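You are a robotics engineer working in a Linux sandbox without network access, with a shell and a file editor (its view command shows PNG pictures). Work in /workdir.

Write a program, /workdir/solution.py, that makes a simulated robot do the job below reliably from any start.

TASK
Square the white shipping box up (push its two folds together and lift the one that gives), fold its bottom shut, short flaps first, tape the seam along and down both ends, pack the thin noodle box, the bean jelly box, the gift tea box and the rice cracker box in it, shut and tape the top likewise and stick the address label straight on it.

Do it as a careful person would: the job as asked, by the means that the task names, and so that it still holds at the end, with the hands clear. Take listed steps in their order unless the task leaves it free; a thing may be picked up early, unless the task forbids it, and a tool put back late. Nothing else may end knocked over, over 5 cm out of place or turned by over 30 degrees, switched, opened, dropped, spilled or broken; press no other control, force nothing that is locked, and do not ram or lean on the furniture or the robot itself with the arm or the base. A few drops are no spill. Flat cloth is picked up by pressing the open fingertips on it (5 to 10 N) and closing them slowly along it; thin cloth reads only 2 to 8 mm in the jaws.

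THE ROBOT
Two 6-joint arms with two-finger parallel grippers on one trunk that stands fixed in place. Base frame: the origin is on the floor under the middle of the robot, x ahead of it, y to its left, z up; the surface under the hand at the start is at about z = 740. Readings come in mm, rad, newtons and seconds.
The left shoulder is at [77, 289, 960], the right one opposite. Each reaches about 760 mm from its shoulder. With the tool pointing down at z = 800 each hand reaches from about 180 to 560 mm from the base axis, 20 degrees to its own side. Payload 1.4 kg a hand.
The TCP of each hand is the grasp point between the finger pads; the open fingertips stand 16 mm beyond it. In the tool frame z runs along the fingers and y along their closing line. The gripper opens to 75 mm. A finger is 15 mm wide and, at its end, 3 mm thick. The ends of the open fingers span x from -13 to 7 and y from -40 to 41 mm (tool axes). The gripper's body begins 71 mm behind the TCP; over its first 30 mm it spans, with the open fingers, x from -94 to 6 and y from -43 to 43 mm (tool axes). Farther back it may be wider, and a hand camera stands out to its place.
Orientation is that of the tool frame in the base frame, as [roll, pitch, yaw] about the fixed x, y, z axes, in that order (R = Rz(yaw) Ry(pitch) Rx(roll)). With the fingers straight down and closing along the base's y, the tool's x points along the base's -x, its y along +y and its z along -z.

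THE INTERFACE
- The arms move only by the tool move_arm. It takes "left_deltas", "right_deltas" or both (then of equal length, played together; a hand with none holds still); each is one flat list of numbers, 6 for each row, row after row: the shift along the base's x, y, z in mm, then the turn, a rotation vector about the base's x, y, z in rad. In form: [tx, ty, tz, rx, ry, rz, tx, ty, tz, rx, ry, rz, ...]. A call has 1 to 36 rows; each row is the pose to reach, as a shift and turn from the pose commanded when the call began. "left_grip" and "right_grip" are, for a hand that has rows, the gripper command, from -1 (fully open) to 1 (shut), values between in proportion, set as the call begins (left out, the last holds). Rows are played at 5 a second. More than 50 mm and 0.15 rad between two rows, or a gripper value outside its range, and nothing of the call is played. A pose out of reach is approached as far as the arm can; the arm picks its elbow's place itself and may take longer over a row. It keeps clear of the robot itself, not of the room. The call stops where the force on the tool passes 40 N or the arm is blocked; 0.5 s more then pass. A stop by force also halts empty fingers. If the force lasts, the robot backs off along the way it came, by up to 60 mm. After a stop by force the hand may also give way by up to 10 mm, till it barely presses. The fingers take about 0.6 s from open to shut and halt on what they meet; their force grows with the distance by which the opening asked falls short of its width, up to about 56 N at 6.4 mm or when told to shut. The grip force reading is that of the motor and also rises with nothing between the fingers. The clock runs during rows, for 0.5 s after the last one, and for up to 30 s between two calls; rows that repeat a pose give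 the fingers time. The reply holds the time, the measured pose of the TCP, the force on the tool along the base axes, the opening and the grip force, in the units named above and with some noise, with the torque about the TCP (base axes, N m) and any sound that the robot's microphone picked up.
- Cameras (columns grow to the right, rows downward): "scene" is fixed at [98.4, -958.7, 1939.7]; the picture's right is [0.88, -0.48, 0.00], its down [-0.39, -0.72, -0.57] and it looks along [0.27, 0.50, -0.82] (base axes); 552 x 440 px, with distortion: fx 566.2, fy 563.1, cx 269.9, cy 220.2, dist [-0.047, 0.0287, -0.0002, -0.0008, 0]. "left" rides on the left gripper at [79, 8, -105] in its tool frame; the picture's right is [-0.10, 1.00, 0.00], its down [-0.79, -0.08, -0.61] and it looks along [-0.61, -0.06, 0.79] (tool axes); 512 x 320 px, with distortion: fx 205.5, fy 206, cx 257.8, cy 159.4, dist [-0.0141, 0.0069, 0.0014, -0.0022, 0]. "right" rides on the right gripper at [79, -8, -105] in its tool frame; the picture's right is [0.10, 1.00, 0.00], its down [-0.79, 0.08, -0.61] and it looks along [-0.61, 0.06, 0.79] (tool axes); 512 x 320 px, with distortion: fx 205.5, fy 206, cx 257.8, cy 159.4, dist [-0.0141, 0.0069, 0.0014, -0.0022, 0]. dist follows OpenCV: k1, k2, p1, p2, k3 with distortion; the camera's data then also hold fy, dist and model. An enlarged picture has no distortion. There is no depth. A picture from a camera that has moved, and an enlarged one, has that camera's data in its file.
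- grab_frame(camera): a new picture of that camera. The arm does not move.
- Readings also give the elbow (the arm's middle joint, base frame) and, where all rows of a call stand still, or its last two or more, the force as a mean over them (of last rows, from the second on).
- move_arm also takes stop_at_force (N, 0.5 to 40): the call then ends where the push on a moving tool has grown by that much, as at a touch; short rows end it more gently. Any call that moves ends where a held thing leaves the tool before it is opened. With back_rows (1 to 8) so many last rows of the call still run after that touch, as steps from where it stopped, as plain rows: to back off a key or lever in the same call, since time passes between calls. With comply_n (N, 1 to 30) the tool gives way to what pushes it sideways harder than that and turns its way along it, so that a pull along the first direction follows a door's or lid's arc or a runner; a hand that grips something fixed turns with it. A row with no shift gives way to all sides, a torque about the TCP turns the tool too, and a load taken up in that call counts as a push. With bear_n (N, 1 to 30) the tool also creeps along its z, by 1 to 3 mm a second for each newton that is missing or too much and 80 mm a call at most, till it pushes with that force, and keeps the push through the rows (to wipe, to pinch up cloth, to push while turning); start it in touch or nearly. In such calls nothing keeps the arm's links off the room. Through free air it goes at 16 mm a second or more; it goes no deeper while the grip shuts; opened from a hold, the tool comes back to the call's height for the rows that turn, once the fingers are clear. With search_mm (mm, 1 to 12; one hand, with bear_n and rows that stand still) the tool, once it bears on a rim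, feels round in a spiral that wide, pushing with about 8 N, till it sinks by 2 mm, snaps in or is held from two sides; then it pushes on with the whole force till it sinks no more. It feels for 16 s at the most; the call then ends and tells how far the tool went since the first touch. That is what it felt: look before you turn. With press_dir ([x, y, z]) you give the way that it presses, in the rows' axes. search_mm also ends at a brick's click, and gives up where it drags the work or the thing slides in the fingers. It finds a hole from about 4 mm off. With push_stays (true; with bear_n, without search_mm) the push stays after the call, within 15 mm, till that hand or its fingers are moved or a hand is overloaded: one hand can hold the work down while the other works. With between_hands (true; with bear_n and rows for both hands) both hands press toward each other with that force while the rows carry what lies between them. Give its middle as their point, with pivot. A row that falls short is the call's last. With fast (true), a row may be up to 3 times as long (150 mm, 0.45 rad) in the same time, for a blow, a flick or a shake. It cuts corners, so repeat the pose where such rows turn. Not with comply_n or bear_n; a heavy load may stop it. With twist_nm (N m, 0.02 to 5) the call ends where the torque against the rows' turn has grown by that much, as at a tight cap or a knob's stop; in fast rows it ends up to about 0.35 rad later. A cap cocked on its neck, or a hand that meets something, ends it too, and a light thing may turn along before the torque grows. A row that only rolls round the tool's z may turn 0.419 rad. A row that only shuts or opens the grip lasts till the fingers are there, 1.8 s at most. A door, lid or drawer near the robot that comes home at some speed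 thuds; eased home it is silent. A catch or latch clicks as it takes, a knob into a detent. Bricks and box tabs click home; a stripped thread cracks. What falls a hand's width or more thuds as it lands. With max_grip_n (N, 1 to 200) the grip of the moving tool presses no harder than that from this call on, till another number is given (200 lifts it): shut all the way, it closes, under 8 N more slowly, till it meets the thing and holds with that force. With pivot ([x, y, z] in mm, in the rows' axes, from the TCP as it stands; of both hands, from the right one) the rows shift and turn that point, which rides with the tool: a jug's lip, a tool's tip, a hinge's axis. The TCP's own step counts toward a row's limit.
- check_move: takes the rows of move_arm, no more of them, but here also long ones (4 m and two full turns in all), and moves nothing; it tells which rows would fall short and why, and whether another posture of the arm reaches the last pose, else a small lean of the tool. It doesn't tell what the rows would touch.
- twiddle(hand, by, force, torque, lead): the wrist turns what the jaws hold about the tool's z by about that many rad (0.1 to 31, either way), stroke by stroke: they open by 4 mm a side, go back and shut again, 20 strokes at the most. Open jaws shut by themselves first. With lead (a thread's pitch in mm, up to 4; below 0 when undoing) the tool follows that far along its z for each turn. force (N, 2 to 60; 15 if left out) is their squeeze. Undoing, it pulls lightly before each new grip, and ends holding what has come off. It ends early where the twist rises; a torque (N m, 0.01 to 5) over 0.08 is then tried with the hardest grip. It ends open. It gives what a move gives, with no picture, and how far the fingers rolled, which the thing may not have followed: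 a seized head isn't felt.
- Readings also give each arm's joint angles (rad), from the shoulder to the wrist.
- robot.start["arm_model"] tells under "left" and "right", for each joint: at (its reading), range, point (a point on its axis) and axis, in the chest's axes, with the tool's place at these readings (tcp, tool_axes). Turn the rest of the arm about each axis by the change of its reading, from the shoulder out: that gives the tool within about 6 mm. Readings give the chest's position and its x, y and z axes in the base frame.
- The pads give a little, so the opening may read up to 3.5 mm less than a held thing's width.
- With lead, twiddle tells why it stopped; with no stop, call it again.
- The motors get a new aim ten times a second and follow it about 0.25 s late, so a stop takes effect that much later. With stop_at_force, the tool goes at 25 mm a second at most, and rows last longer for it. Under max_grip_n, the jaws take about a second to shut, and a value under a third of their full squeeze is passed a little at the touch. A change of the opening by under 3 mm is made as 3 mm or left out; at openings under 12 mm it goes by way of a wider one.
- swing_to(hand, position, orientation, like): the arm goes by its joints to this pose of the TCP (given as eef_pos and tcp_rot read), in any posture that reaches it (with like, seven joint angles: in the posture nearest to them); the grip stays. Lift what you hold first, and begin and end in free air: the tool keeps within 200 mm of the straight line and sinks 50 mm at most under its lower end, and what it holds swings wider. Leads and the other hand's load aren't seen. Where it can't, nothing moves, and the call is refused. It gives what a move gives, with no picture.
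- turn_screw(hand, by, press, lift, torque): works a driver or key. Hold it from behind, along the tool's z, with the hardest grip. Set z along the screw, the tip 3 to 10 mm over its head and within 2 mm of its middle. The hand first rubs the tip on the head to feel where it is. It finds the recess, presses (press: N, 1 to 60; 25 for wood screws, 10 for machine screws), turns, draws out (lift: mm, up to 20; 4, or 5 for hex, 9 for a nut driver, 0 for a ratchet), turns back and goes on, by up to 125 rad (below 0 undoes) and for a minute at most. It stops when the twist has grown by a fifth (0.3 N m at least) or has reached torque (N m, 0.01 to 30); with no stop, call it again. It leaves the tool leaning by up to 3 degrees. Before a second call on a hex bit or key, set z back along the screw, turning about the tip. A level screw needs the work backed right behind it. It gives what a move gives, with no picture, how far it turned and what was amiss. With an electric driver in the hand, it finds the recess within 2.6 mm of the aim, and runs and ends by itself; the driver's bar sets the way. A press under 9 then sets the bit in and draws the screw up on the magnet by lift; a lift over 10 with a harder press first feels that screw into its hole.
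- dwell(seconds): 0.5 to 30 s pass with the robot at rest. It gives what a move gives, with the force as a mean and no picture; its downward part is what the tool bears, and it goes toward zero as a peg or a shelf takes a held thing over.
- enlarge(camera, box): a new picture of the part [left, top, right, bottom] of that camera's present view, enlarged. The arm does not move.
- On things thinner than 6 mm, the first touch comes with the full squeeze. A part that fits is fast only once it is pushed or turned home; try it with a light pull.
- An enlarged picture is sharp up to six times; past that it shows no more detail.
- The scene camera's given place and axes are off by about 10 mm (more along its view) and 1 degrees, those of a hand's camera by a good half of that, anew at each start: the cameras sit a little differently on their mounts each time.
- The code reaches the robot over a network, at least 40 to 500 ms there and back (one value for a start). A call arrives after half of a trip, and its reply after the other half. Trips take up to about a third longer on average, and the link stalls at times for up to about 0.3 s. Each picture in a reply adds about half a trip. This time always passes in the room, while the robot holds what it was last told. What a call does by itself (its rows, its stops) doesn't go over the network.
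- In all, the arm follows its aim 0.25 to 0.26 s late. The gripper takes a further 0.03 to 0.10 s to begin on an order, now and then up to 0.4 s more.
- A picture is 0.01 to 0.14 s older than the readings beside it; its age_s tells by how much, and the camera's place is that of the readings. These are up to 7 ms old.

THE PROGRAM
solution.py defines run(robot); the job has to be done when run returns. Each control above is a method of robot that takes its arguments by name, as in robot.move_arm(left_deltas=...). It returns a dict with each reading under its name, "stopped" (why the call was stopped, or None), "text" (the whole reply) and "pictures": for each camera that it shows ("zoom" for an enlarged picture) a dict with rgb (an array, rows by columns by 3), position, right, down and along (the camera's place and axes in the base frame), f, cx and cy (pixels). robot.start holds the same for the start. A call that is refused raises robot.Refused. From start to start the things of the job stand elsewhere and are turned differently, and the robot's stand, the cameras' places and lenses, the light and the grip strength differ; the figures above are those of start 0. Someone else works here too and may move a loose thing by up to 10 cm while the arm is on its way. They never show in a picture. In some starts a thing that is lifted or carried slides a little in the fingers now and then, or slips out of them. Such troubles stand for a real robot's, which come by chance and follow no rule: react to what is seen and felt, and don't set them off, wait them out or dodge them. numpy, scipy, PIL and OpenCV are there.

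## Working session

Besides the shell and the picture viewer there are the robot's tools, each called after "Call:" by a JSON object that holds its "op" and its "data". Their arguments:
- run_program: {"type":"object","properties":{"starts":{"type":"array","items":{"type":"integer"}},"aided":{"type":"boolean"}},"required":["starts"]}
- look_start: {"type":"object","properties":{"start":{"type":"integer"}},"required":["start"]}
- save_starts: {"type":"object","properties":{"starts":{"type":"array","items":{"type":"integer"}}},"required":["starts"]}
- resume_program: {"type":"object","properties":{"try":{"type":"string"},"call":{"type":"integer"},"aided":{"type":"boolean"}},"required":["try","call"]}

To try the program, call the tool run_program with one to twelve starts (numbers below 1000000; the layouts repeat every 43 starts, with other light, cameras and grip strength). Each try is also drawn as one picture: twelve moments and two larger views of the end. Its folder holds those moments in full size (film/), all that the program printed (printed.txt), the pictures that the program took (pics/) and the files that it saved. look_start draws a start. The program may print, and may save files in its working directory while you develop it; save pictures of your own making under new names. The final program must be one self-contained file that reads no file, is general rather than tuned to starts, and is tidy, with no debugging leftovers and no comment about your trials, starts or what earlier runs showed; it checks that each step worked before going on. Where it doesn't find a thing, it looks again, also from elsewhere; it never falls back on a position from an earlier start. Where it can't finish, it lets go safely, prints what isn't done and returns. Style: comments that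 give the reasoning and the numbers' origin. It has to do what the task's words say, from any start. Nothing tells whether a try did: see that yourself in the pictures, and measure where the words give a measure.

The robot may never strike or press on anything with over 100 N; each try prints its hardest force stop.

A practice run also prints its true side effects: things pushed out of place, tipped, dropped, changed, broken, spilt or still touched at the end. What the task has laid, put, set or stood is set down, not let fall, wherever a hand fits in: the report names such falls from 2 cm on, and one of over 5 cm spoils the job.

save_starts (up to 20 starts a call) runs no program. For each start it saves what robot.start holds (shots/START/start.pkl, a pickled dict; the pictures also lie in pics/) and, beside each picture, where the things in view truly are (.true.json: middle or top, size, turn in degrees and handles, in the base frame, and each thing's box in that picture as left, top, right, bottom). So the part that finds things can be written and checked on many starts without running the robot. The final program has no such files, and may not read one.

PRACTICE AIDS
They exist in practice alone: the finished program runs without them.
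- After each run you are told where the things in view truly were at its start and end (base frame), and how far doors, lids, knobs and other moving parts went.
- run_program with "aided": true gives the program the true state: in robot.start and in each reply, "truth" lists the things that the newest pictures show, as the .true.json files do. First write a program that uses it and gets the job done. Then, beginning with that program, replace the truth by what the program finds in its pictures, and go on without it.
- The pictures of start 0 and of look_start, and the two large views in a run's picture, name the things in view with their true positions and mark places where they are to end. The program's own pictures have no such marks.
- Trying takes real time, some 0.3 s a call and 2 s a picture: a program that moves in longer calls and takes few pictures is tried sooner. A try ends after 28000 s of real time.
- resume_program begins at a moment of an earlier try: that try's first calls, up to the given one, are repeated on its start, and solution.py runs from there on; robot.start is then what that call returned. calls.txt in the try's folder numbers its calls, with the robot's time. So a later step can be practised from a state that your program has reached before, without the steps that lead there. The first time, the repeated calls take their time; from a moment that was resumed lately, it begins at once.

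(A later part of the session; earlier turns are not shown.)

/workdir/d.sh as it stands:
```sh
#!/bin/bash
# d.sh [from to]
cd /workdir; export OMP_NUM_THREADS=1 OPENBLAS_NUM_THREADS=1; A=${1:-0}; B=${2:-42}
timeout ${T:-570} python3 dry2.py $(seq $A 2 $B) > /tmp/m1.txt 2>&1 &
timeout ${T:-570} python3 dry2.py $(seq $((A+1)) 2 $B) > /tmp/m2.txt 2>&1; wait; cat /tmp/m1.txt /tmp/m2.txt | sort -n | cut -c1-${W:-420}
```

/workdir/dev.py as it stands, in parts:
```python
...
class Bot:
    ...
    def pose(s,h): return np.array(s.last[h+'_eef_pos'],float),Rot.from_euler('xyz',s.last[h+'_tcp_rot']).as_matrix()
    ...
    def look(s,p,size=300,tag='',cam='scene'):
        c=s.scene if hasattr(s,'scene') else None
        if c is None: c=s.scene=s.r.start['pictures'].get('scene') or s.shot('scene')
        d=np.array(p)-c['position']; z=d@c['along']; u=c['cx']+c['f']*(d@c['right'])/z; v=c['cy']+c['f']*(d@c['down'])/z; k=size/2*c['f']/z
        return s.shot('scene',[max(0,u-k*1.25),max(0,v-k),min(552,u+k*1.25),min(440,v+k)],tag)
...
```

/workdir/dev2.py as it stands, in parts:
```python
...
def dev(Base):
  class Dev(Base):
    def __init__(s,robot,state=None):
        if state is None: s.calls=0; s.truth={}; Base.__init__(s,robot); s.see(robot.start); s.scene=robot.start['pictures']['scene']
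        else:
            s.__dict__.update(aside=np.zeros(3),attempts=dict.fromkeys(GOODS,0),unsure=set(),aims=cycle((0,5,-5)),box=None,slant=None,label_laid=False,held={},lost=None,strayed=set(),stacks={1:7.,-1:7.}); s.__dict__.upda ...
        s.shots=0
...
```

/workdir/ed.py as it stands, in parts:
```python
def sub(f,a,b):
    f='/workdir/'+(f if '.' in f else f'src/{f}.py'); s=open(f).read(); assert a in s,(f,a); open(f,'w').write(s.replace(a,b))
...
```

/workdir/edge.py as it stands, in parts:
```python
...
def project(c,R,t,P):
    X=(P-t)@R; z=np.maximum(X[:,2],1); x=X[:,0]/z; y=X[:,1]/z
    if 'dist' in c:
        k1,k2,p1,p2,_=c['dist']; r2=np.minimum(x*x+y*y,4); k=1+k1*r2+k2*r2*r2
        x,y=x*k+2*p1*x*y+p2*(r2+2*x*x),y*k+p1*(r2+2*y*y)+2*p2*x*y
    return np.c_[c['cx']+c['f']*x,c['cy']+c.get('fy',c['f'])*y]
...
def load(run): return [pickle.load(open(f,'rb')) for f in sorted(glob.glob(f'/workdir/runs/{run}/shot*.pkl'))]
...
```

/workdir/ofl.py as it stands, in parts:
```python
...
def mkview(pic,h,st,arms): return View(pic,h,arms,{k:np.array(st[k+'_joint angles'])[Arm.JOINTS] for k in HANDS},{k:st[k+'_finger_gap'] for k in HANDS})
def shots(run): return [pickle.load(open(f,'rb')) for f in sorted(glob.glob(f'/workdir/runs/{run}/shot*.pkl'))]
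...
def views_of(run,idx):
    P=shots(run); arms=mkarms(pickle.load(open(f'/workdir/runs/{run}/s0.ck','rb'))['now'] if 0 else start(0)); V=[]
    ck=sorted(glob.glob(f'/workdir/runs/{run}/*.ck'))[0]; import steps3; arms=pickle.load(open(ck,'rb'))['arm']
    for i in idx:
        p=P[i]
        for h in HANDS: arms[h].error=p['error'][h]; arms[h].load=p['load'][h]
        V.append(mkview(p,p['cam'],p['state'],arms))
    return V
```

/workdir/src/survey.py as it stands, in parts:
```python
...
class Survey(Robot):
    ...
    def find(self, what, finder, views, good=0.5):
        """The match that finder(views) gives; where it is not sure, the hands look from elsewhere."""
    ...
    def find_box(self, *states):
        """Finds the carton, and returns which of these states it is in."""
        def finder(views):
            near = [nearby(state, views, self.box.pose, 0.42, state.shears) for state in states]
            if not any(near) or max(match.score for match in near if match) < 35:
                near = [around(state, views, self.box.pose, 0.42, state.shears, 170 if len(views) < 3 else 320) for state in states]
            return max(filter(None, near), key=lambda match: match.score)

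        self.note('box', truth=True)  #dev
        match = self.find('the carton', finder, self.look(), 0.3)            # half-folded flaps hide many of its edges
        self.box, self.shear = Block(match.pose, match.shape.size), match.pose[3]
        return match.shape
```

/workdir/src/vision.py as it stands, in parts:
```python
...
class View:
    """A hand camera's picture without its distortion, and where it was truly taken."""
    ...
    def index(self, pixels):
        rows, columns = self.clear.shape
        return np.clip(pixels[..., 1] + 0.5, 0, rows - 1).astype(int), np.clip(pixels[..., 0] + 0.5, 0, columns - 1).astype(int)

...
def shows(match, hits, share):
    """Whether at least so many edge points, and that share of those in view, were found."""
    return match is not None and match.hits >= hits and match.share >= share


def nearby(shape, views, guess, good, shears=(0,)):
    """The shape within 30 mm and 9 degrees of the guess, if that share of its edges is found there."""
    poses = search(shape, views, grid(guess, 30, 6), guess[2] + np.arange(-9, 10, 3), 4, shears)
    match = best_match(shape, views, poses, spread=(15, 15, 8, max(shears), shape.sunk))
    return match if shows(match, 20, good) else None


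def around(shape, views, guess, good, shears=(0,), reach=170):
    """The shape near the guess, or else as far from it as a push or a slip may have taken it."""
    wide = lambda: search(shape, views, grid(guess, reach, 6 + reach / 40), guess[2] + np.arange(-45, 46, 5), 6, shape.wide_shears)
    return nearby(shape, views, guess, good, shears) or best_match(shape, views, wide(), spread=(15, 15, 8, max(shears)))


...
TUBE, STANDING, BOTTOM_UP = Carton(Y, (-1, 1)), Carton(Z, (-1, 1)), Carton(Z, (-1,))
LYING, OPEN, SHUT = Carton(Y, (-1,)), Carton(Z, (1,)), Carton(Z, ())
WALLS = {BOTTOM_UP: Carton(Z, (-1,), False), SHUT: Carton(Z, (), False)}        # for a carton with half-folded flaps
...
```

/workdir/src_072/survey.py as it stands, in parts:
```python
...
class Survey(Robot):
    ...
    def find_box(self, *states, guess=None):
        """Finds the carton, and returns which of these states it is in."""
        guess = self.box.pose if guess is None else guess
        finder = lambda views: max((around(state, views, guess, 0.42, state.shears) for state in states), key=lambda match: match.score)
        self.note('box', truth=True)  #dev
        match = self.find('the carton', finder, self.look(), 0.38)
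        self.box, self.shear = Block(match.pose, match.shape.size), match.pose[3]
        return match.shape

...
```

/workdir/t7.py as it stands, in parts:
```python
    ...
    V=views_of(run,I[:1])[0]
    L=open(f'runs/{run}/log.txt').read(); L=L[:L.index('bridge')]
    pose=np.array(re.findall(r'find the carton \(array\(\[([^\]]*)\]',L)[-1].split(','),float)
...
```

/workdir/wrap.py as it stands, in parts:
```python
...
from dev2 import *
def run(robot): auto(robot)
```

View /workdir/v/a.png

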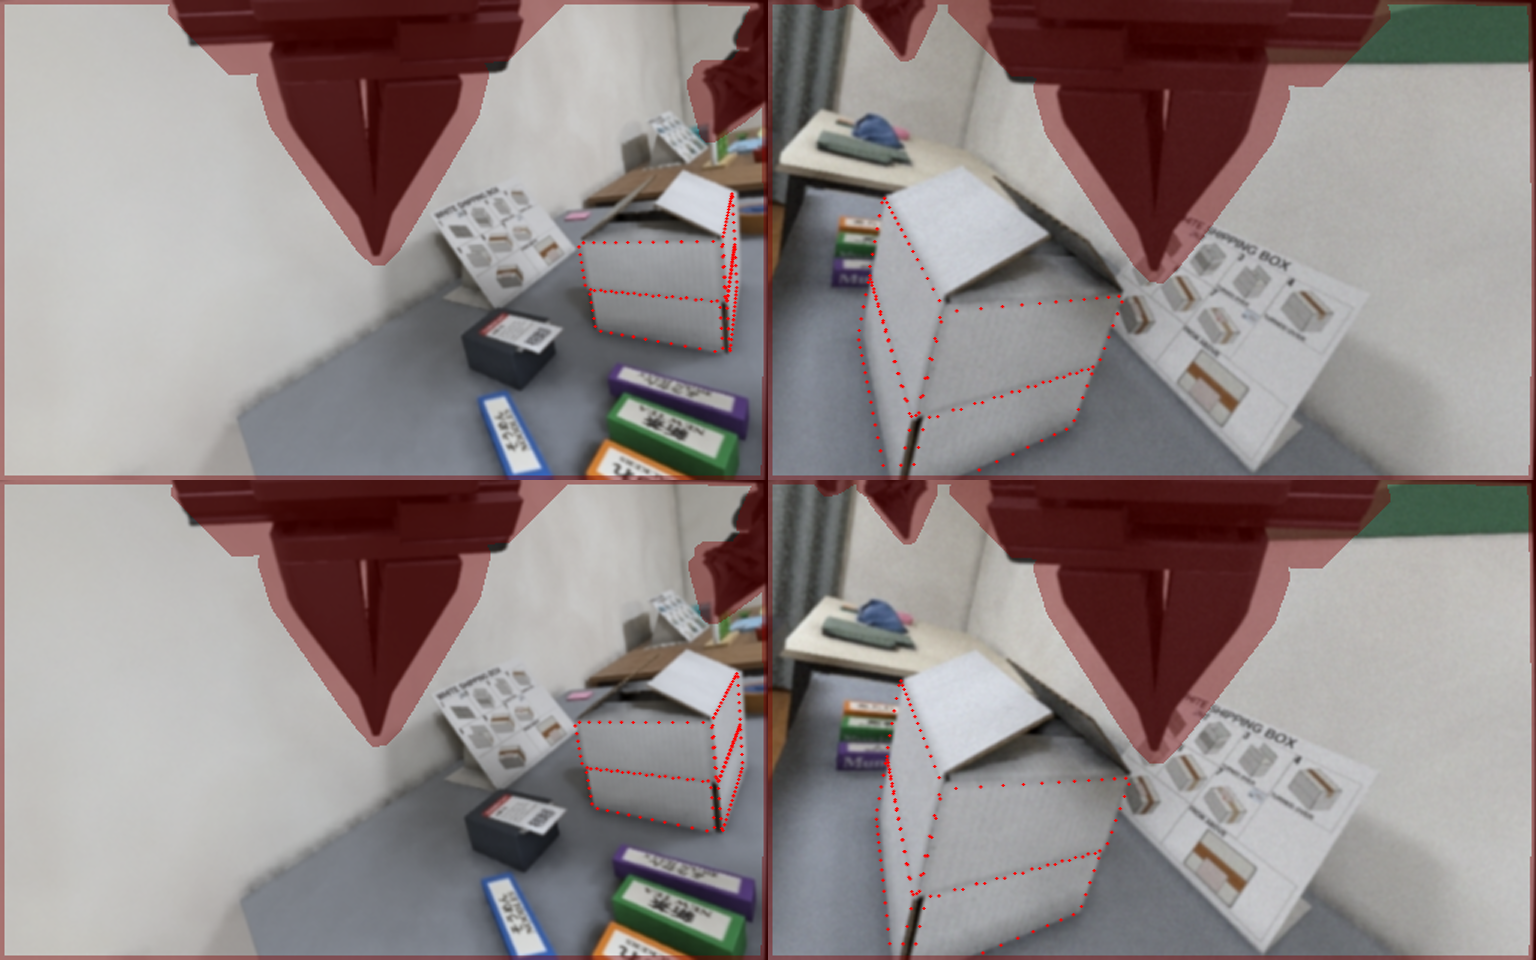

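```bash
cd /workdir && cat > t_fb.py <<'EOF'
from ofl import *
import re,vision,steps3
def outline(self, points, along, inward, faces):
    pixels = self.project(points)
    step = self.project(points + along) - pixels
    length = np.linalg.norm(step, axis=-1, keepdims=True) + 1e-9
    normal = step[..., ::-1] * [-1, 1] / length
    normal *= np.where(((self.project(points + inward) - pixels) * normal).sum(-1, keepdims=True) < 0, -1, 1)
    sight = self.place - points
    a, b = ((sight * face).sum(-1) for face in faces)
    seen = ((a>0) ^ (b>0)) & (np.abs(a-b)>G[0]*np.linalg.norm(sight,axis=-1)) & (sight @ self.axes[:, 2] < -25) & self.clear[self.index(pixels)]
    return pixels, normal, seen
G=[0]; View.outline=outline
ST={3:(TUBE,STANDING),4:(STANDING,),5:(BOTTOM_UP,WALLS[BOTTOM_UP]),6:(BOTTOM_UP,WALLS[BOTTOM_UP]),7:(BOTTOM_UP,LYING,OPEN),8:(OPEN,),9:(OPEN,),10:(SHUT,WALLS[SHUT]),11:(SHUT,WALLS[SHUT]),12:(SHUT,WALLS[SHUT]),13:(SHUT,)}
rng=np.random.default_rng(0)
for run in sys.argv[1:]:
    P=shots(run); arms=pickle.load(open(f'runs/{run}/s0.ck','rb'))['arm']; cnt={}
    for l in open(f'runs/{run}/log.txt'):
        if l.startswith('=='): step=int(l.split()[1])
        m=re.match(r'\[(\d+) \d+s\]\s+find the carton \(array\(\[([^\]]*)\]',l)
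        if not m: continue
        cnt[step]=cnt.get(step,0)+1
        if cnt[step]>{3:2,7:3}.get(step,1) or step in (9,12,13): continue
        call=int(m[1]); pose=np.array(eval(m[2]))
        V=[]
        for p in P:
            if p['call'] in (call-1,call) and p['cam']!='scene':
                for h in HANDS: arms[h].error=p['error'][h]; arms[h].load=p['load'][h]
                V.append(mkview(p,p['cam'],p['state'],arms))
        guess=pose[:3]+rng.uniform(-1,1,3)*[15,15,4]; out=''
        for g in (0,0.12):
            G[0]=g; ms=[nearby(st,V,guess,0,st.shears) for st in ST[step]]
            b=max(filter(None,ms),key=lambda m:m.score)
            out+=f' | {np.round(b.pose[:4]-pose,1)} '+' '.join(f'{m.share:.2f}/{m.score:.0f}' if m else '-' for m in ms)
        print(run[4:],step,out,flush=True)
EOF
export OMP_NUM_THREADS=1; timeout 500 python3 t_fb.py 103_start79 103_start122 097_start114 097_start147 | sed 's/  */ /g'; cat /tmp/dry_a.txt | cut -c1-200
```

```text
start79 3 | [-0.1 -0.1 -0.1 -0.1] 0.41/14 0.18/-42 | [-0.1 -0.1 -0.1 -0.1] 0.41/14 0.12/-48
start79 3 | [-0. -0.1 -0. -0. ] 0.15/-64 0.37/6 | [-0.4 0.5 0.3 0.7] 0.15/-64 0.45/18
start79 4 | [-17.2 -0.3 -8. -7.4] 0.41/10 | [-0.5 0.5 0.4 0.5] 0.46/20
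start79 6 | [ 0.1 0. -0.1 0. ] 0.32/-17 0.34/-5 | [ 0.9 0.5 -0.4 0. ] 0.37/2 0.46/13
start79 7 | [ 0. -0. -0.1 0. ] 0.38/10 0.22/-27 0.30/-6 | [ 1.7 0.7 -0.6 0. ] 0.48/35 0.22/-27 0.38/12
start79 7 | [0. 0.1 0. 0. ] 0.24/-26 0.43/21 - | [0. 0.1 0. 0. ] 0.33/3 0.43/21 0.24/-11
start79 7 | [-0. -0.2 0. 0. ] 0.31/-6 0.23/-25 0.37/13 | [ 6.9 -4.8 0.9 0. ] 0.36/9 0.23/-25 0.40/9
start79 8 | [-0.1 -0.3 0. 0. ] 0.35/10 | [2. 1.5 2. 0. ] 0.41/14
start79 11 | [5.8 2.7 0.7 0. ] 0.30/-7 0.35/2 | [-0.3 0.1 0.2 0. ] 0.39/9 0.42/6
start122 3 | [ 0.2 0.1 -0. 0. ] 0.56/68 0.19/-42 | [ 0.2 0.1 -0. 0. ] 0.56/68 0.19/-42
start122 3 | [-0.3 -0.4 0.2 0.1] 0.54/55 0.18/-41 | [-0.3 -0.4 0.2 0.1] 0.54/55 0.15/-44
start122 4 | [-0.1 0.1 0. -0. ] 0.67/58 | [-0.1 0.1 0. -0. ] 0.67/58
start122 6 | [-0. -0. -0. 0.] 0.48/38 0.55/47 | [ 0.8 0.7 -0.1 0. ] 0.50/33 0.60/36
start122 7 | [ 0.1 0.1 -0. 0. ] 0.53/59 0.24/-21 0.35/6 | [ 1.2 0.6 -0. 0. ] 0.61/67 0.24/-21 0.37/12
start122 7 | [ 0. -0. 0. 0.] 0.23/-35 0.61/64 0.24/-23 | [ 0. -0. 0. 0.] 0.31/-4 0.61/64 0.25/-14
start122 7 | [ 0. 0. -0. 0.] 0.40/28 0.27/-13 0.56/52 | [-0. 0. 0. 0.] 0.40/26 0.27/-13 0.57/53
start122 8 | [-0. -0. 0. 0.] 0.53/47 | [ 0. -0. 0. 0.] 0.54/48
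start122 11 | [ 0. -0. -0. 0.] 0.46/35 0.44/18 | [-0. -0. 0.1 0. ] 0.46/35 0.46/21
start114 3 | [0.3 0.4 0.2 0.1] 0.48/34 0.12/-61 | [0.3 0.4 0.2 0.1] 0.48/34 0.18/-30
start114 3 | [ 0. 0. 0. -0.] 0.13/-77 0.53/69 | [-0.7 0.1 -0.1 0.3] 0.13/-77 0.53/47
start114 4 | [0. 0.1 0. 0.1] 0.51/67 | [-0.7 0.1 -0.1 0.3] 0.53/47
start114 5 | [ 0. -0.1 0. 0. ] 0.40/10 0.42/18 | [ 0. -0.1 0. 0. ] 0.40/10 0.42/18
start147 3 | [-0.1 -0.1 -0. -0. ] 0.52/49 0.18/-45 | [-0.1 -0.1 -0. -0. ] 0.52/49 0.20/-25
start147 3 | [ 0. 0. 0. -0.1] 0.15/-67 0.68/111 | [-0.7 0.4 0.2 0.7] 0.15/-67 0.71/82
start147 4 | [-0. -0. -0. 0.] 0.68/109 | [-0.7 0.4 0.1 0.7] 0.72/83
start147 6 | [ 0. -0. -0. 0.] 0.49/46 0.52/46 | [-0.4 0.1 0.1 0. ] 0.50/40 0.50/30
start147 7 | [-0. -0.1 -0. 0. ] 0.55/80 0.25/-17 0.41/23 | [-0.1 0.1 0.2 0. ] 0.57/63 0.25/-17 0.39/11
start147 7 | [-0. 0.2 0. 0. ] 0.36/8 0.50/39 0.28/-3 | [-0. 0.2 0. 0. ] 0.36/8 0.50/39 0.28/-3
start147 7 | [-0. 0.1 -0. 0. ] 0.42/39 0.23/-35 0.61/72 | [-0.5 0.3 0.2 0. ] 0.41/27 0.23/-35 0.66/63
start147 8 | [-0. -0. -0. 0.] 0.60/67 | [-0.3 0.2 0.1 0. ] 0.62/58
start147 11 | [ 0. 0.1 -0.1 0. ] 0.53/50 0.56/37 | [-0.2 0.3 0.1 0. ] 0.53/43 0.54/27
```

```bash
cd /workdir && python3 - <<'EOF'
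import glob,re,numpy as np
out=[]
for f in sorted(glob.glob('runs/*/log.txt')):
    r=f.split('/')[1]
    if r[:3] not in ('080','081','089','091','097','103'): continue
    S=[(int(a)/int(b),int(c)) for a,b,c in re.findall(r'find the carton \(array\(\[[^\]]*\]\), (\d+), (\d+), (-?\d+)',open(f).read())]
    if len(S)>5: S=np.array(S); out.append((round(np.median(S[:,0]),2),round(S[:,0].min(),2),int(S[:,1].min()),r))
out.sort(); print(len(out)); print(*out[:12],sep='\n'); print(out[len(out)//2])
EOF
cat /tmp/m1.txt /tmp/m2.txt | sort -n | cut -c1-160
```

```text
62
(np.float64(0.4), np.float64(0.29), -22, '103_start79')
(np.float64(0.44), np.float64(0.07), -31, '089_start109')
(np.float64(0.47), np.float64(0.32), -11, '080_start47')
(np.float64(0.47), np.float64(0.41), 19, '097_start114')
(np.float64(0.49), np.float64(0.38), 9, '080_start55')
(np.float64(0.49), np.float64(0.43), 30, '091_start86')
(np.float64(0.5), np.float64(0.4), 19, '080_start18')
(np.float64(0.5), np.float64(0.43), 29, '097_start152')
(np.float64(0.5), np.float64(0.44), 31, '080_start43')
(np.float64(0.51), np.float64(0.44), 27, '097_start106')
(np.float64(0.52), np.float64(0.41), 25, '081_start25')
(np.float64(0.52), np.float64(0.43), 22, '081_start29')
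(np.float64(0.58), np.float64(0.43), 25, '097_start134')
0 ok 1222 [ 415. -245.  -90.] [ 291.8 -702.9    3. ] 2hn pn pj pt hc pc   (9s)
1 ok 1283 [ 415. -235.  -90.] [ 312.6 -690.     6. ] 2hn pn hj pj ht pt hc pc   (9s)
2 ok 1270 [ 415. -235.  -90.] [ 312.6 -689.9    6. ] 2hn pn hj pj ht pt hc pc   (9s)
3 ok 1243 [ 415. -235.  -90.] [ 312.5 -690.1    6. ] 2hn pn pj ht pt hc pc   (9s)
4 ok 1220 [ 426. -280.  -90.] [ 309.2 -744.2    3. ] 2hn pn hj pj pt pc   (9s)
5 ok 1302 [ 415. -255.  -90.] [ 297.8 -716.5    3. ] 2pj ht pt hc pc tn hn pn  let_go:362 l noodle -8; let_go:366 l noodle 1 (9s)
6 ok 1280 [ 415. -235.  -90.] [ 312.4 -689.9    6. ] 2hn pn hj pj ht pt hc pc   (10s)
7 ok 1219 [ 415. -275.  -90.] [ 303.5 -730.2    3. ] 2pj hn pn ht pt pc  shift_gun:255 r j3 0.0; lay_label:263 l ARM 59 (12s)
8 ok 1194 [ 415. -255.  -90.] [ 270.2 -714.3    0. ] 2pj hn pn pt pc   (10s)
9 ok 1256 [ 415. -265.  -90.] [ 297.7 -716.3    3. ] 2hn pn pj ht pt hc pc   (9s)
10 ok 1248 [ 415. -255.  -90.] [ 270.1 -714.2    0. ] 2hn pn pj ht pt hc pc   (13s)
11 ok 1227 [ 415. -275.  -90.] [ 248.5 -724.6   -3. ] 2hn pn pj pt hc pc  lay_label:263 l ARM 59 (11s)
12 ok 1240 [ 415. -235.  -90.] [ 312.5 -690.     6. ] 2hn pn pj ht pt hc pc   (12s)
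13 ok 1258 [ 415. -255.  -90.] [ 270.4 -714.2    0. ] 2hn pn hj pj pt hc pc   (13s)
14 ok 1247 [ 432. -265.  -90.] [ 332.2 -730.4    6. ] 2hn pn pj ht pt hc pc   (14s)
15 ok 1279 [ 415. -235.  -90.] [ 312.5 -690.2    6. ] 2hn pn hj pj ht pt hc pc   (12s)
16 ok 1285 [ 438. -235.  -90.] [ 319.  -703.7    6. ] 2hn pn hj pj ht pt hc pc   (15s)
17 ok 1245 [ 415. -235.  -90.] [ 312.5 -690.     6. ] 2pj hn pn ht pt hc pc   (13s)
18 ok 1277 [ 415. -235.  -90.] [ 312.5 -690.     6. ] 2hn pn hj pj ht pt hc pc   (14s)
19 ok 1321 [ 415. -235.  -90.] [ 312.6 -690.1    6. ] 2hn pn ht pt hc pc tj hj pj  let_go:362 l jelly -7.31; let_go:366 l jelly 2.77; let_go:367 l jelly 2.68 (1
20 ok 1244 [ 415. -245.  -90.] [ 291.6 -702.7    3. ] 2pj ht pt hc hn pn pc   (15s)
```

```bash
cd /workdir && cat ed.py && python3 - <<'EOF'
from ed import *
sub('survey','''            near = [nearby(state, views, self.box.pose, 0.42, state.shears) for state in states]
            if not any(near) or max(match.score for match in near if match) < 35:
                near = [around(state, views, self.box.pose, 0.42, state.shears, 170 if len(views) < 3 else 320) for state in states]
            return max(filter(None, near), key=lambda match: match.score)
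''','''            matches = [nearby(state, views, guess, 0, state.shears) for state in states]
            if not any(shows(match, 20, 0.42) and match.score > 35 for match in matches):
                matches += [around(state, views, guess, 0.42, state.shears, 170 if len(views) < 3 else 320) for state in states]
            # The farther from where the carton was left, the better a pose has to fit: in blurred pictures, chance comes close.
            return max(filter(None, matches), key=lambda match: match.score - np.linalg.norm(match.pose[:2] - guess[:2]) / 7)
''')
sub('survey','''        match = self.find('the carton', finder, self.look(), 0.3)            # half-folded flaps hide many of its edges
''','''        guess = self.box.pose
        match = self.find('the carton', finder, self.look(), 0.28)      # half-folded flaps hide many of its edges
''')
EOF
sed -i 's/s.__dict__.update(aside=np.zeros(3),/s.__dict__.update(uneven=0.,aside=np.zeros(3),/' dev2.py; sleep 200; cat /tmp/dry_a.txt | cut -c1-200 | tail -23; cat dry2.py
```

```text
def sub(f,a,b):
    f='/workdir/'+(f if '.' in f else f'src/{f}.py'); s=open(f).read(); assert a in s,(f,a); open(f,'w').write(s.replace(a,b))
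def cut(f,a,b,new):
    f='/workdir/'+(f if '.' in f else f'src/{f}.py'); s=open(f).read(); i=s.index(a); j=s.index(b,i) if b else len(s); open(f,'w').write(s[:i]+new+s[j:])
20 ok 1244 [ 415. -245.  -90.] [ 291.6 -702.7    3. ] 2pj ht pt hc hn pn pc   (15s)
21 ok 1248 [ 432. -235.  -90.] [ 312.5 -690.1    6. ] 2pt hn pn hj pj hc pc   (20s)
22 ok 1253 [ 415. -235.  -90.] [ 312.6 -690.1    6. ] 2hn pn hj pj pt hc pc   (9s)
23 ok 1250 [ 415. -235.  -90.] [ 312.7 -690.1    6. ] 2hn pn hj pj pt hc pc   (10s)
24 ok 1232 [ 420. -275.  -90.] [ 248.4 -724.7   -3. ] 2hn pn pj pt hc pc   (11s)
25 ok 1245 [ 415. -235.  -90.] [ 312.3 -690.     6. ] 2hn pn pj ht pt hc pc   (8s)
26 ok 1277 [ 415. -255.  -90.] [ 270.2 -714.3    0. ] 2222pj hn pn ht pt pc   (10s)
27 ok 1293 [ 420. -275.  -90.] [ 303.4 -730.1    3. ] 2hn pn pt hc pc dj 1hj pj   (9s)
28 ok 1271 [ 415. -235.  -90.] [ 312.6 -690.     6. ] 2hn pn ht hj pj pt hc pc   (9s)
29 ok 1278 [ 415. -235.  -90.] [ 312.3 -690.1    6. ] 2hn pn hj pj ht pt hc pc   (9s)
30 ok 1331 [ 453. -265.  -90.] [ 332.  -730.7    6. ] 2hj pj ht pt hc pc tn hn pn  let_go:362 l noodle -8; let_go:366 l noodle 2 (10s)
31 ok 1217 [ 415. -235.  -90.] [ 312.6 -690.1    6. ] 2pj hn pn pt hc pc   (9s)
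32 ok 1261 [ 415. -280.  -90.] [ 257.1 -753.3   -3. ] Cj 2hn pn pj pt hc pc  lay_label:260 r ARM 60; lay_label:263 l ARM 56 (10s)
33 ok 1228 [ 415. -275.  -90.] [ 275.4 -728.4    0. ] 2hn pn pj ht pt pc  lay_label:263 l ARM 59 (9s)
34 ok 1319 [ 435. -235.  -90.] [ 319.  -703.6    6. ] 2hj pj ht pt hc pc tn hn pn  let_go:362 l noodle -17 (9s)
35 ok 1276 [ 430.8 -235.   -90. ] [ 312.5 -690.1    6. ] 2hn pn hj pj ht pt hc pc   (9s)
36 ok 1204 [ 415. -280.  -90.] [ 257.  -753.5   -3. ] 2pj hn pn pt pc  lay_label:260 r ARM 60; lay_label:263 l ARM 56 (11s)
37 ok 1249 [ 415. -235.  -90.] [ 312.5 -689.9    6. ] 2hj pj pt hn pn hc pc   (12s)
38 ok 1288 [ 415. -235.  -90.] [ 312.3 -689.9    6. ] 2hn pn pj ht pt tc hc pc  let_go:362 l cracker -14; let_go:366 l cracker -1; let_go:367 l cracker 2 (9s)
39 ok 1292 [ 415. -235.  -90.] [ 312.6 -690.     6. ] 2pj ht pt hc pc tn hn pn  let_go:362 l noodle -21; let_go:366 l noodle 0; let_go:367 l noodle 3 (10s)
40 ok 1289 [ 453. -235.  -90.] [ 354.4 -715.4    9. ] Ct 12hn pn hj pj pc ht pt   (28s)
41 ok 1253 [ 415. -235.  -90.] [ 312.5 -689.9    6. ] 2hn pn hj pj pt hc pc   (9s)
42 ok 1256 [ 415. -275.  -90.] [ 248.6 -724.6   -3. ] 2hj hn pn pj pt hc pc  lay_label:263 l ARM 59 (12s)
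"""dry run with perfectly following arms on the truth of the saved starts; finders return what was expected"""
import warnings; warnings.simplefilter('ignore')
import sys,os,traceback,json,glob; sys.path.insert(0,'/workdir'); os.chdir('/tmp')
from dev2 import *
import dev2
dev2._log[0]=sys.stdout
def things(n):
    T={}
    for f in glob.glob(f'/workdir/shots/{n}/pics/*.true.json'):
        for t in json.load(open(f))['things']: T[t['name'].replace('white shipping ','')]=t
    return T
GUNS={0:(460,-657,2),4:(537,-591,20),7:(519,-696,27),9:(531,-660,-3),11:(445,-567,-1),14:(526,-670,1)}
EDGES={0:252,4:291,7:270,9:258,11:153,14:300}
class R0:
    Refused=KeyError
    def __init__(s,n): s.start=pickle.load(open(f'/workdir/shots/{n}/start.pkl','rb'))
def make(n,verbose=False):
    seed,n=n,n%43
    b=dev(Job)(R0(n)); seen={}; b.tight=seen; b.time=0; T=things(n); C=type(b)
    if 'box' in T: b.flat=vec(*T['box']['centre'][:2],T['box']['yaw'])
    else:
        k=[k for k in ('box back wall','box left wall','box right wall') if k in T][0]; t=T[k]; u=unit(cross(Z,vec(*t['axis'])*[1,1,0])); u*=-np.sign(u[1])
        b.flat=vec(*(vec(*t['centre'])-{'box back wall':170,'box left wall':-35,'box right wall':205}[k]*u)[:2],heading(u))
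    b.goods={k:Block((*T[k]['centre'][:2],T[k]['yaw']),GOODS[k][0]) for k in GOODS}; t=T['address label']; b.label=vec(*t['centre'][:2],t['yaw']+90)
    low=min(x.outline()[:,0].min() for x in b.obstacles()+[flat_block(b.flat)])
    b.edge=EDGES.get(n,min(low-25,300)); b.gun=vec(*GUNS.get(n,(*(flat_block(b.flat).at(0)[:2]*[0,1]+[b.edge+240,-360]),10)))
    for f in sorted(glob.glob('/workdir/runs/08[01]*/s0.ck')+glob.glob('/workdir/runs/102*/s0.ck'))+['/tmp/s26.ck']:
        if (int(f.split('_start')[1].split('/')[0])%43 if '_start' in f else 26)==n:
            d=pickle.load(open(f,'rb')); b.flat,b.edge,b.gun,b.label,b.goods=(d[k] for k in ('flat','edge','gun','label','goods'))
    if os.environ.get('TURN'): B=flat_block(b.flat); b.flat=part_of(B.pose+[0,0,float(os.environ['TURN'])],(-85,0),(0,0,0)).pose
    if seed>=43:        # a made-up layout: this one, shifted as a whole, with a little scatter
        rng=np.random.default_rng(seed); d=vec(rng.uniform(144,322)-b.edge,rng.uniform(-315,-150 if seed%2 else -60)-b.flat[1],0)
        d[1]=max(d[1],-75-b.label[1]); d[0]=min(d[0],700-b.label[0],555-b.flat[0])
        b.edge+=d[0]; b.flat=b.flat+d; b.gun=b.gun+d; b.label=b.label+d; b.goods={k:Block(v.pose+d,v.size) for k,v in b.goods.items()}
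        for k,v in list(b.goods.items()):
            new=Block(v.pose+[*rng.normal(0,25,2),rng.normal(0,25)],v.size)
            if apart([new],b.obstacles(k)+[flat_block(b.flat)])>20 and new.outline()[:,0].min()>b.edge+15: b.goods[k]=new
    b.home=b.gun; b.free_to=flat_block(b.flat).outline()[:,0].max()
    def play(s,tracks,grip=None,**o):
        s.time+=max(len(t) for t in tracks.values())/5+0.9
        st=[f for f in traceback.extract_stack() if 'steps' in f.filename or 'survey' in f.filename]; w=f'{st[-1].name}:{st[-1].lineno}'; names=[f.name for f in st]
        for h,t in tracks.items():
            s.aim[h],s.push[h]=t[-1]; q=np.zeros(7); q[Arm.JOINTS]=t[-1][0]; s.now[h+'_joint angles']=q
            if grip and h in grip: s.now[h+'_finger_gap']=max(37.5*(1-grip[h]),0 if not o else 21 if 'take_gun' in names else s.goods[s.current].size[1] if 'take' in names else 3)
            r=s.arm[h].range; Q=np.array([x[0] for x in t]); room=np.minimum(Q-r[:,0],r[:,1]-Q).min(0)
            def rec(k,d): seen[f'{w} {h[0]} {k}']=min(seen.get(f'{w} {h[0]} {k}',99),round(float(d),2 if k[0]=='j' else None))
            if names[-1]=='rest' and len(st)>1: w=f'{st[-2].name}:{st[-2].lineno}r'
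            if room.min()<0.02: rec('j%d'%(room.argmin()+1),room.min())
            if not s.collide: continue
            O={k.split()[1]:v for k,v in s.goods.items() if not(k==s.current and {'take','put','hand_on','put_in','draw_near','bring'}&set(names))}
            if 'take_label' not in names: O['feeder']=part_of(s.label,(27,0),(118,120,76)); O['overhang']=part_of(s.label,(-45,0),(26,76,76))
            if not any('gun' in k for k in names) and not s.arm['right'].load[0]: O.update({f'gun{i}':x for i,x in enumerate(gun_blocks(s.gun))})
            if s.box and (sys._getframe(1).f_code.co_name=='swing' or {'hand_on','draw_near','take','take_gun','lay_gun'}&set(names)) and not(names[-1]=='rest' and {'turn_by','tumble'}&set(names)): O['box']=s.box
            for q in Q[::2]:
                parts=s.arm[h].parts(q,s.gap(h)); B=np.vstack(parts[:7])
                for k,o_ in O.items():
                    d=(o_.distance(B[:,:3])-B[:,3]).min()
                    if d<3: rec(k,d)
                P=np.vstack(parts[2:7]); d=(P[:,2]-P[:,3]).min()-TABLE
                if d<6: rec('table',d)
                d=(np.maximum.reduce([B[:,0]-170,B[:,2]-890,np.abs(B[:,1])-440])-B[:,3]).min()
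                if d<3: rec('plate',d)
        if s.collide:
            for k in list(range(0,max(len(t) for t in tracks.values()),2))+[999]:
                P={h:s.arm[h].parts(tracks[h][min(k,len(tracks[h])-1)][0] if h in tracks else s.aim[h],s.gap(h)) for h in HANDS}
                far=lambda A,B:(np.linalg.norm(A[:,None,:3]-B[:,:3],axis=2)-A[:,3:]-B[:,3]).min()
                d=far(np.vstack(P['left'])[::3],np.vstack(P['right'])[::3])
                if d<0: rec('arm',d)
                d=min(far(np.vstack(P[a][5:]),np.vstack(P[b][3:4]+P[b][5:])) for a,b in (HANDS,HANDS[::-1]))
                if d<60: rec('ARM',d)
    C.play=play; C.look=lambda s,*a:[]; C.save=lambda *a:None; b.current=None; b.collide=True
    C.note=lambda s,*a,**k:verbose and print('  ',*a)
    C.see_gun=lambda s:None; C.find_label=lambda s,v,near=None:near; C.find_item=lambda s,n,v,near:s.goods[n]; C.check_goods=lambda *a:None; C.follow=lambda *a:True; C.gun_has_moved=lambda *a:False
    C.find_flat=lambda s,*a:s.flat; C.find=lambda s,*a:s.box; C.follow_box=lambda *a:1
    import steps3,types
    steps3.search=lambda *a:0; steps3.best_match=lambda *a,**k:types.SimpleNamespace(pose=np.r_[b.box.at(50,42)[:2],b.box.yaw],hits=30,seen=30)
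    t0=C.tumble
    def tu(s,*a): t0(s,*a); s.state={TUBE:STANDING,BOTTOM_UP:LYING,LYING:OPEN}[s.state]
    C.tumble=tu; b.state=TUBE; b.strips=0
    def tp(s): s.strips+=1; return [(0,0,0,0),(1,1,0,0),(0,0,1,1),(1,1,1,1)][(s.strips-1)%4]
    C.taped=tp; C.lid_is_flat=lambda *a:True
    def fb(s,*states):
        if s.state not in states: s.state=states[0]
        state=s.state; s.box=Block(s.box.pose,state.size); s.shear=0
        if state is TUBE and not hasattr(s,'again'): s.shear=15; s.again=1
        if state is STANDING and not hasattr(s,'once'): s.box=Block(s.box.pose+[65,0,3],state.size); s.once=1
        return state
    C.find_box=fb
    d0,n0=C.drag,C.next_move
    def drag(s,g,**w):
        d0(s,g,**w); sh={h:(x[4][0]-x[3][0])[:2] for h,x in w.items()}; s.plan+=str(len(w))
        if len(w)==2:
            p0={h:(x[3][0]+TIP*x[3][1][:,2])[:2] for h,x in w.items()}; p={h:p0[h]+sh[h] for h in w}; yaw=s.flat[2]+wrap(heading(p['right']-p['left'])-heading(p0['right']-p0['left']))
            s.flat=np.r_[(p['right']+p['left'])/2-85*turn(Z,yaw)[:2,0],yaw]
        elif 'right' in w: s.flat=s.flat+[*sh['right'],0]
        else: i=s.goods[s.current]; s.goods[s.current]=Block(i.pose+[*sh['left'],0],i.size)
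    def nm(s): r=n0(s); s.current=r[1]; s.plan+=r[0].__name__[0]+r[1].split()[1][0]+' '; return r
    c0=C.clearing
    def cl(s,*a):
        r=c0(s,*a)
        if r: s.current=r[0]; s.plan+='C'+r[0].split()[1][0]+' '
        return r
    C.clearing=cl
    b.plan=''; C.drag,C.next_move=drag,nm; b.rest(); b.time=0
    return b
def go(b,which=None):
    for k,(name,step) in enumerate(b.steps()):
        if k and (which is None or k in which):
            try: step()
            except Trouble as e: return f'{name}: {e} '+' '.join(f'{f.name}:{f.lineno}' for f in traceback.extract_tb(e.__traceback__) if 'steps' in f.filename)
    return 'ok'
if __name__=='__main__':
    for n in [int(a) for a in sys.argv[1:] if a!='v'] or range(20):
        b=make(n,'v' in sys.argv); t=time.time(); r=go(b,os.environ.get('UPTO') and range(int(os.environ['UPTO'])+1))
        print(n,r,round(b.time),b.station,getattr(b,'parking',''),b.plan,'; '.join(f'{k} {v}' for k,v in b.tight.items()),f'({time.time()-t:.0f}s)',flush=True)
```

```bash
cd /workdir && cat wrap.py; sed 's/auto(robot)/auto(robot,4)/' wrap.py > solution.py; cat solution.py; (T=3000 nice ./d.sh 43 172 > /tmp/dry_mc.txt 2>&1 &)
```

```text
import sys; sys.path.insert(0,'/workdir')
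from dev2 import *
def run(robot): auto(robot)
import sys; sys.path.insert(0,'/workdir')
from dev2 import *
def run(robot): auto(robot,4)
```

Call:
{"op": "run_program", "data": {"starts": [126,122,169,165,161,172,173,175,176,178,183,186], "aided": true}}

```text
start 126: the program ran to its end; ended at 355 s after 182 calls; force stops 0; side effects: none; picture: runs/104_start126/film.png
truly, at the start (base frame, mm): white shipping box middle [540.0, -304.0, 742.0], turned -84.0 degrees; thin noodle box middle [523.0, 163.0, 754.0], turned 98.0 degrees; white shipping box inside top [496.0, -308.0, 828.0], turned -84.0 degrees; bean jelly box middle [380.0, 151.0, 755.0], turned -169.0 degrees; gift tea box middle [468.0, -101.0, 760.0], turned 68.0 degrees; rice cracker box middle [386.0, 28.0, 760.0], turned -86.0 degrees; address label middle [617.0, 6.0, 815.0], turned -85.0 degrees; white shipping box left bottom flap middle [447.0, -278.0, 749.0], turned to 0.0 degrees (shut 90.0, open 0.0); white shipping box front bottom flap middle [447.0, -314.0, 742.0], turned to 0.0 degrees (shut 90.0, open 0.0); white shipping box left wall middle [536.0, -269.0, 749.0], turned to 2.0 degrees (shut 90.0, open 0.0); white shipping box back bottom flap middle [465.0, -483.0, 752.0], turned to 0.0 degrees (shut 90.0, open 0.0); white shipping box right bottom flap middle [473.0, -517.0, 745.0], turned to -0.0 degrees (shut 90.0, open 0.0); white shipping box left top flap middle [626.0, -259.0, 749.0], turned to 0.0 degrees (shut 90.0, open 0.0); white shipping box back wall middle [558.0, -473.0, 752.0], turned to 178.0 degrees (shut 90.0, open 0.0); white shipping box front top flap middle [633.0, -294.0, 742.0], turned to 0.0 degrees (shut 90.0, open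 0.0)
truly, at the end (base frame, mm): white shipping box middle [337.0, -241.0, 876.0], turned -91.0 degrees; thin noodle box middle [523.0, 163.0, 754.0], turned 98.0 degrees; bean jelly box middle [380.0, 151.0, 755.0], turned -169.0 degrees; gift tea box middle [393.0, 228.0, 760.0], turned -1.0 degrees; rice cracker box middle [386.0, 28.0, 760.0], turned -86.0 degrees; address label middle [617.0, 6.0, 815.0], turned -85.0 degrees; white shipping box right bottom flap middle [422.0, -363.0, 966.0], turned to 0.0 degrees (shut 90.0, open 0.0); white shipping box right wall middle [422.0, -363.0, 876.0], turned to 90.5 degrees (shut 90.0, open 0.0); blue tape gun middle [344.0, -717.0, 769.0], turned 8.0 degrees; white shipping box front bottom flap middle [337.0, -241.0, 970.0], turned to 0.0 degrees (shut 90.0, open 0.0); white shipping box right top flap middle [422.0, -363.0, 787.0], turned to -0.0 degrees (shut 90.0, open 0.0); white shipping box back bottom flap middle [510.0, -241.0, 970.0], turned to -0.0 degrees (shut 90.0, open 0.0); white shipping box back wall middle [510.0, -241.0, 876.0], turned to 89.5 degrees (shut 90.0, open 0.0); white shipping box front top flap middle [337.0, -241.0, 783.0], turned to 0.7 degrees (shut 90.0, open 0.0)
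truly, parts that move: white shipping box left bottom flap turns from 90 (shut) to 0 (open) degrees: 0 at the start, 0 to 0.3 on the way, 0.3 at the end; white shipping box front bottom flap turns from 90 (shut) to 0 (open) degrees: 0 at the start, 0 to 0 on the way, 0 at the end; white shipping box left wall turns from 90 (shut) to 0 (open) degrees: 2 at the start, 2 to 135 on the way, 90.4 at the end; white shipping box back bottom flap turns from 90 (shut) to 0 (open) degrees: 0 at the start, 0 to 0 on the way, -0 at the end; white shipping box right bottom flap turns from 90 (shut) to 0 (open) degrees: -0 at the start, -0 to -0 on the way, 0 at the end; white shipping box left top flap turns from 90 (shut) to 0 (open) degrees: 0 at the start, 0 to 0 on the way, 0 at the end; white shipping box back wall turns from 90 (shut) to 0 (open) degrees: 178 at the start, 45 to 178 on the way, 89.5 at the end; white shipping box front top flap turns from 90 (shut) to 0 (open) degrees: 0 at the start, 0 to 0.7 on the way, 0.7 at the end

start 122: the program ran to its end; ended at 331 s after 163 calls; force stops 0; side effects: none; picture: runs/104_start122/film.png
truly, at the start (base frame, mm): white shipping box middle [390.0, -215.0, 742.0], turned -90.0 degrees; thin noodle box middle [458.0, 152.0, 754.0], turned -36.0 degrees; white shipping box inside top [345.0, -215.0, 828.0], turned -90.0 degrees; bean jelly box middle [335.0, -30.0, 755.0], turned 2.0 degrees; gift tea box middle [320.0, 48.0, 760.0], turned -2.0 degrees; rice cracker box middle [315.0, 130.0, 760.0], turned 1.0 degrees; address label middle [525.0, 0.0, 815.0], turned -90.0 degrees; white shipping box left bottom flap middle [300.0, -180.0, 749.0], turned to 0.0 degrees (shut 90.0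, open 0.0); white shipping box front bottom flap middle [296.0, -215.0, 742.0], turned to 0.0 degrees (shut 90.0, open 0.0); white shipping box left wall middle [390.0, -180.0, 749.0], turned to 2.0 degrees (shut 90.0, open 0.0); white shipping box back bottom flap middle [296.0, -385.0, 752.0], turned to 0.0 degrees (shut 90.0, open 0.0); white shipping box back wall middle [390.0, -385.0, 752.0], turned to 178.0 degrees (shut 90.0, open 0.0); white shipping box right bottom flap middle [300.0, -420.0, 745.0], turned to -0.0 degrees (shut 90.0, open 0.0); white shipping box left top flap middle [480.0, -180.0, 749.0], turned to 0.0 degrees (shut 90.0, open 0.0); white shipping box front top flap middle [484.0, -215.0, 742.0], turned to 0.0 degrees (shut 90.0, open 0.0); white shipping box right wall middle [390.0, -420.0, 745.0], turned to 2.0 degrees (shut 90.0, open 0.0)
truly, at the end (base frame, mm): white shipping box middle [333.0, -270.0, 876.0], turned -89.0 degrees; thin noodle box middle [458.0, 152.0, 754.0], turned -36.0 degrees; bean jelly box middle [335.0, -30.0, 755.0], turned 2.0 degrees; gift tea box middle [320.0, 48.0, 760.0], turned -2.0 degrees; rice cracker box middle [315.0, 130.0, 760.0], turned 1.0 degrees; address label middle [525.0, 0.0, 815.0], turned -90.0 degrees; white shipping box right bottom flap middle [422.0, -390.0, 966.0], turned to 0.0 degrees (shut 90.0, open 0.0); white shipping box right wall middle [422.0, -390.0, 876.0], turned to 90.5 degrees (shut 90.0, open 0.0); white shipping box front bottom flap middle [333.0, -270.0, 970.0], turned to 0.8 degrees (shut 90.0, open 0.0); white shipping box right top flap middle [422.0, -390.0, 787.0], turned to -0.0 degrees (shut 90.0, open 0.0); white shipping box back bottom flap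 middle [506.0, -266.0, 970.0], turned to -0.0 degrees (shut 90.0, open 0.0); blue tape gun middle [257.0, -724.0, 769.0], turned -4.0 degrees; white shipping box front top flap middle [333.0, -270.0, 783.0], turned to 0.7 degrees (shut 90.0, open 0.0); white shipping box back top flap middle [506.0, -266.0, 783.0], turned to 0.3 degrees (shut 90.0, open 0.0); white shipping box left bottom flap middle [418.0, -147.0, 966.0], turned to 1.2 degrees (shut 90.0, open 0.0); white shipping box left wall middle [418.0, -146.0, 876.0], turned to 90.5 degrees (shut 90.0, open 0.0)
truly, parts that move: white shipping box left bottom flap turns from 90 (shut) to 0 (open) degrees: 0 at the start, 0 to 12.1 on the way, 1.2 at the end; white shipping box front bottom flap turns from 90 (shut) to 0 (open) degrees: 0 at the start, 0 to 0.9 on the way, 0.8 at the end; white shipping box left wall turns from 90 (shut) to 0 (open) degrees: 2 at the start, 2 to 135 on the way, 90.5 at the end; white shipping box back bottom flap turns from 90 (shut) to 0 (open) degrees: 0 at the start, 0 to 0 on the way, -0 at the end; white shipping box back wall turns from 90 (shut) to 0 (open) degrees: 178 at the start, 45 to 178 on the way, 89.5 at the end; white shipping box right bottom flap turns from 90 (shut) to 0 (open) degrees: -0 at the start, -0 to -0 on the way, 0 at the end; white shipping box left top flap turns from 90 (shut) to 0 (open) degrees: 0 at the start, 0 to 0 on the way, 0 at the end; white shipping box front top flap turns from 90 (shut) to 0 (open) degrees: 0 at the start, 0 to 1 on the way, 0.7 at the end

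start 169: the program ran to its end; ended at 375 s after 202 calls; force stops 0; side effects: none; picture: runs/104_start169/film.png
truly, at the start (base frame, mm): white shipping box middle [540.0, -304.0, 742.0], turned -84.0 degrees; thin noodle box middle [523.0, 163.0, 754.0], turned 98.0 degrees; white shipping box inside top [496.0, -308.0, 828.0], turned -84.0 degrees; bean jelly box middle [380.0, 151.0, 755.0], turned -169.0 degrees; gift tea box middle [468.0, -101.0, 760.0], turned 68.0 degrees; rice cracker box middle [386.0, 28.0, 760.0], turned -86.0 degrees; address label middle [617.0, 6.0, 815.0], turned -85.0 degrees; white shipping box left bottom flap middle [447.0, -278.0, 749.0], turned to 0.0 degrees (shut 90.0, open 0.0); white shipping box front bottom flap middle [447.0, -314.0, 742.0], turned to 0.0 degrees (shut 90.0, open 0.0); white shipping box left wall middle [536.0, -269.0, 749.0], turned to 2.0 degrees (shut 90.0, open 0.0); white shipping box back bottom flap middle [465.0, -483.0, 752.0], turned to 0.0 degrees (shut 90.0, open 0.0); white shipping box left top flap middle [626.0, -259.0, 749.0], turned to 0.0 degrees (shut 90.0, open 0.0); white shipping box front top flap middle [633.0, -294.0, 742.0], turned to 0.0 degrees (shut 90.0, open 0.0); white shipping box back wall middle [558.0, -473.0, 752.0], turned to 178.0 degrees (shut 90.0, open 0.0)
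truly, at the end (base frame, mm): white shipping box middle [336.0, -273.0, 876.0], turned -91.0 degrees; thin noodle box middle [523.0, 163.0, 754.0], turned 98.0 degrees; white shipping box inside top [422.0, -275.0, 921.0], turned -91.0 degrees; bean jelly box middle [380.0, 151.0, 755.0], turned -169.0 degrees; gift tea box middle [543.0, -89.0, 760.0], turned 73.0 degrees; rice cracker box middle [389.0, 67.0, 760.0], turned 0.0 degrees; address label middle [617.0, 6.0, 815.0], turned -85.0 degrees; white shipping box right bottom flap middle [419.0, -395.0, 966.0], turned to 0.0 degrees (shut 90.0, open 0.0); white shipping box right wall middle [420.0, -395.0, 876.0], turned to 90.9 degrees (shut 90.0, open 0.0); white shipping box front bottom flap middle [336.0, -273.0, 970.0], turned to 0.9 degrees (shut 90.0, open 0.0); white shipping box right top flap middle [419.0, -395.0, 787.0], turned to -0.0 degrees (shut 90.0, open 0.0); blue tape gun middle [322.0, -731.0, 769.0], turned 6.0 degrees; white shipping box back bottom flap middle [509.0, -274.0, 970.0], turned to -0.1 degrees (shut 90.0, open 0.0); white shipping box back wall middle [509.0, -274.0, 876.0], turned to 89.1 degrees (shut 90.0, open 0.0); white shipping box front top flap middle [336.0, -273.0, 783.0], turned to 0.4 degrees (shut 90.0, open 0.0); white shipping box back top flap middle [509.0, -274.0, 783.0], turned to 0.3 degrees (shut 90.0, open 0.0)
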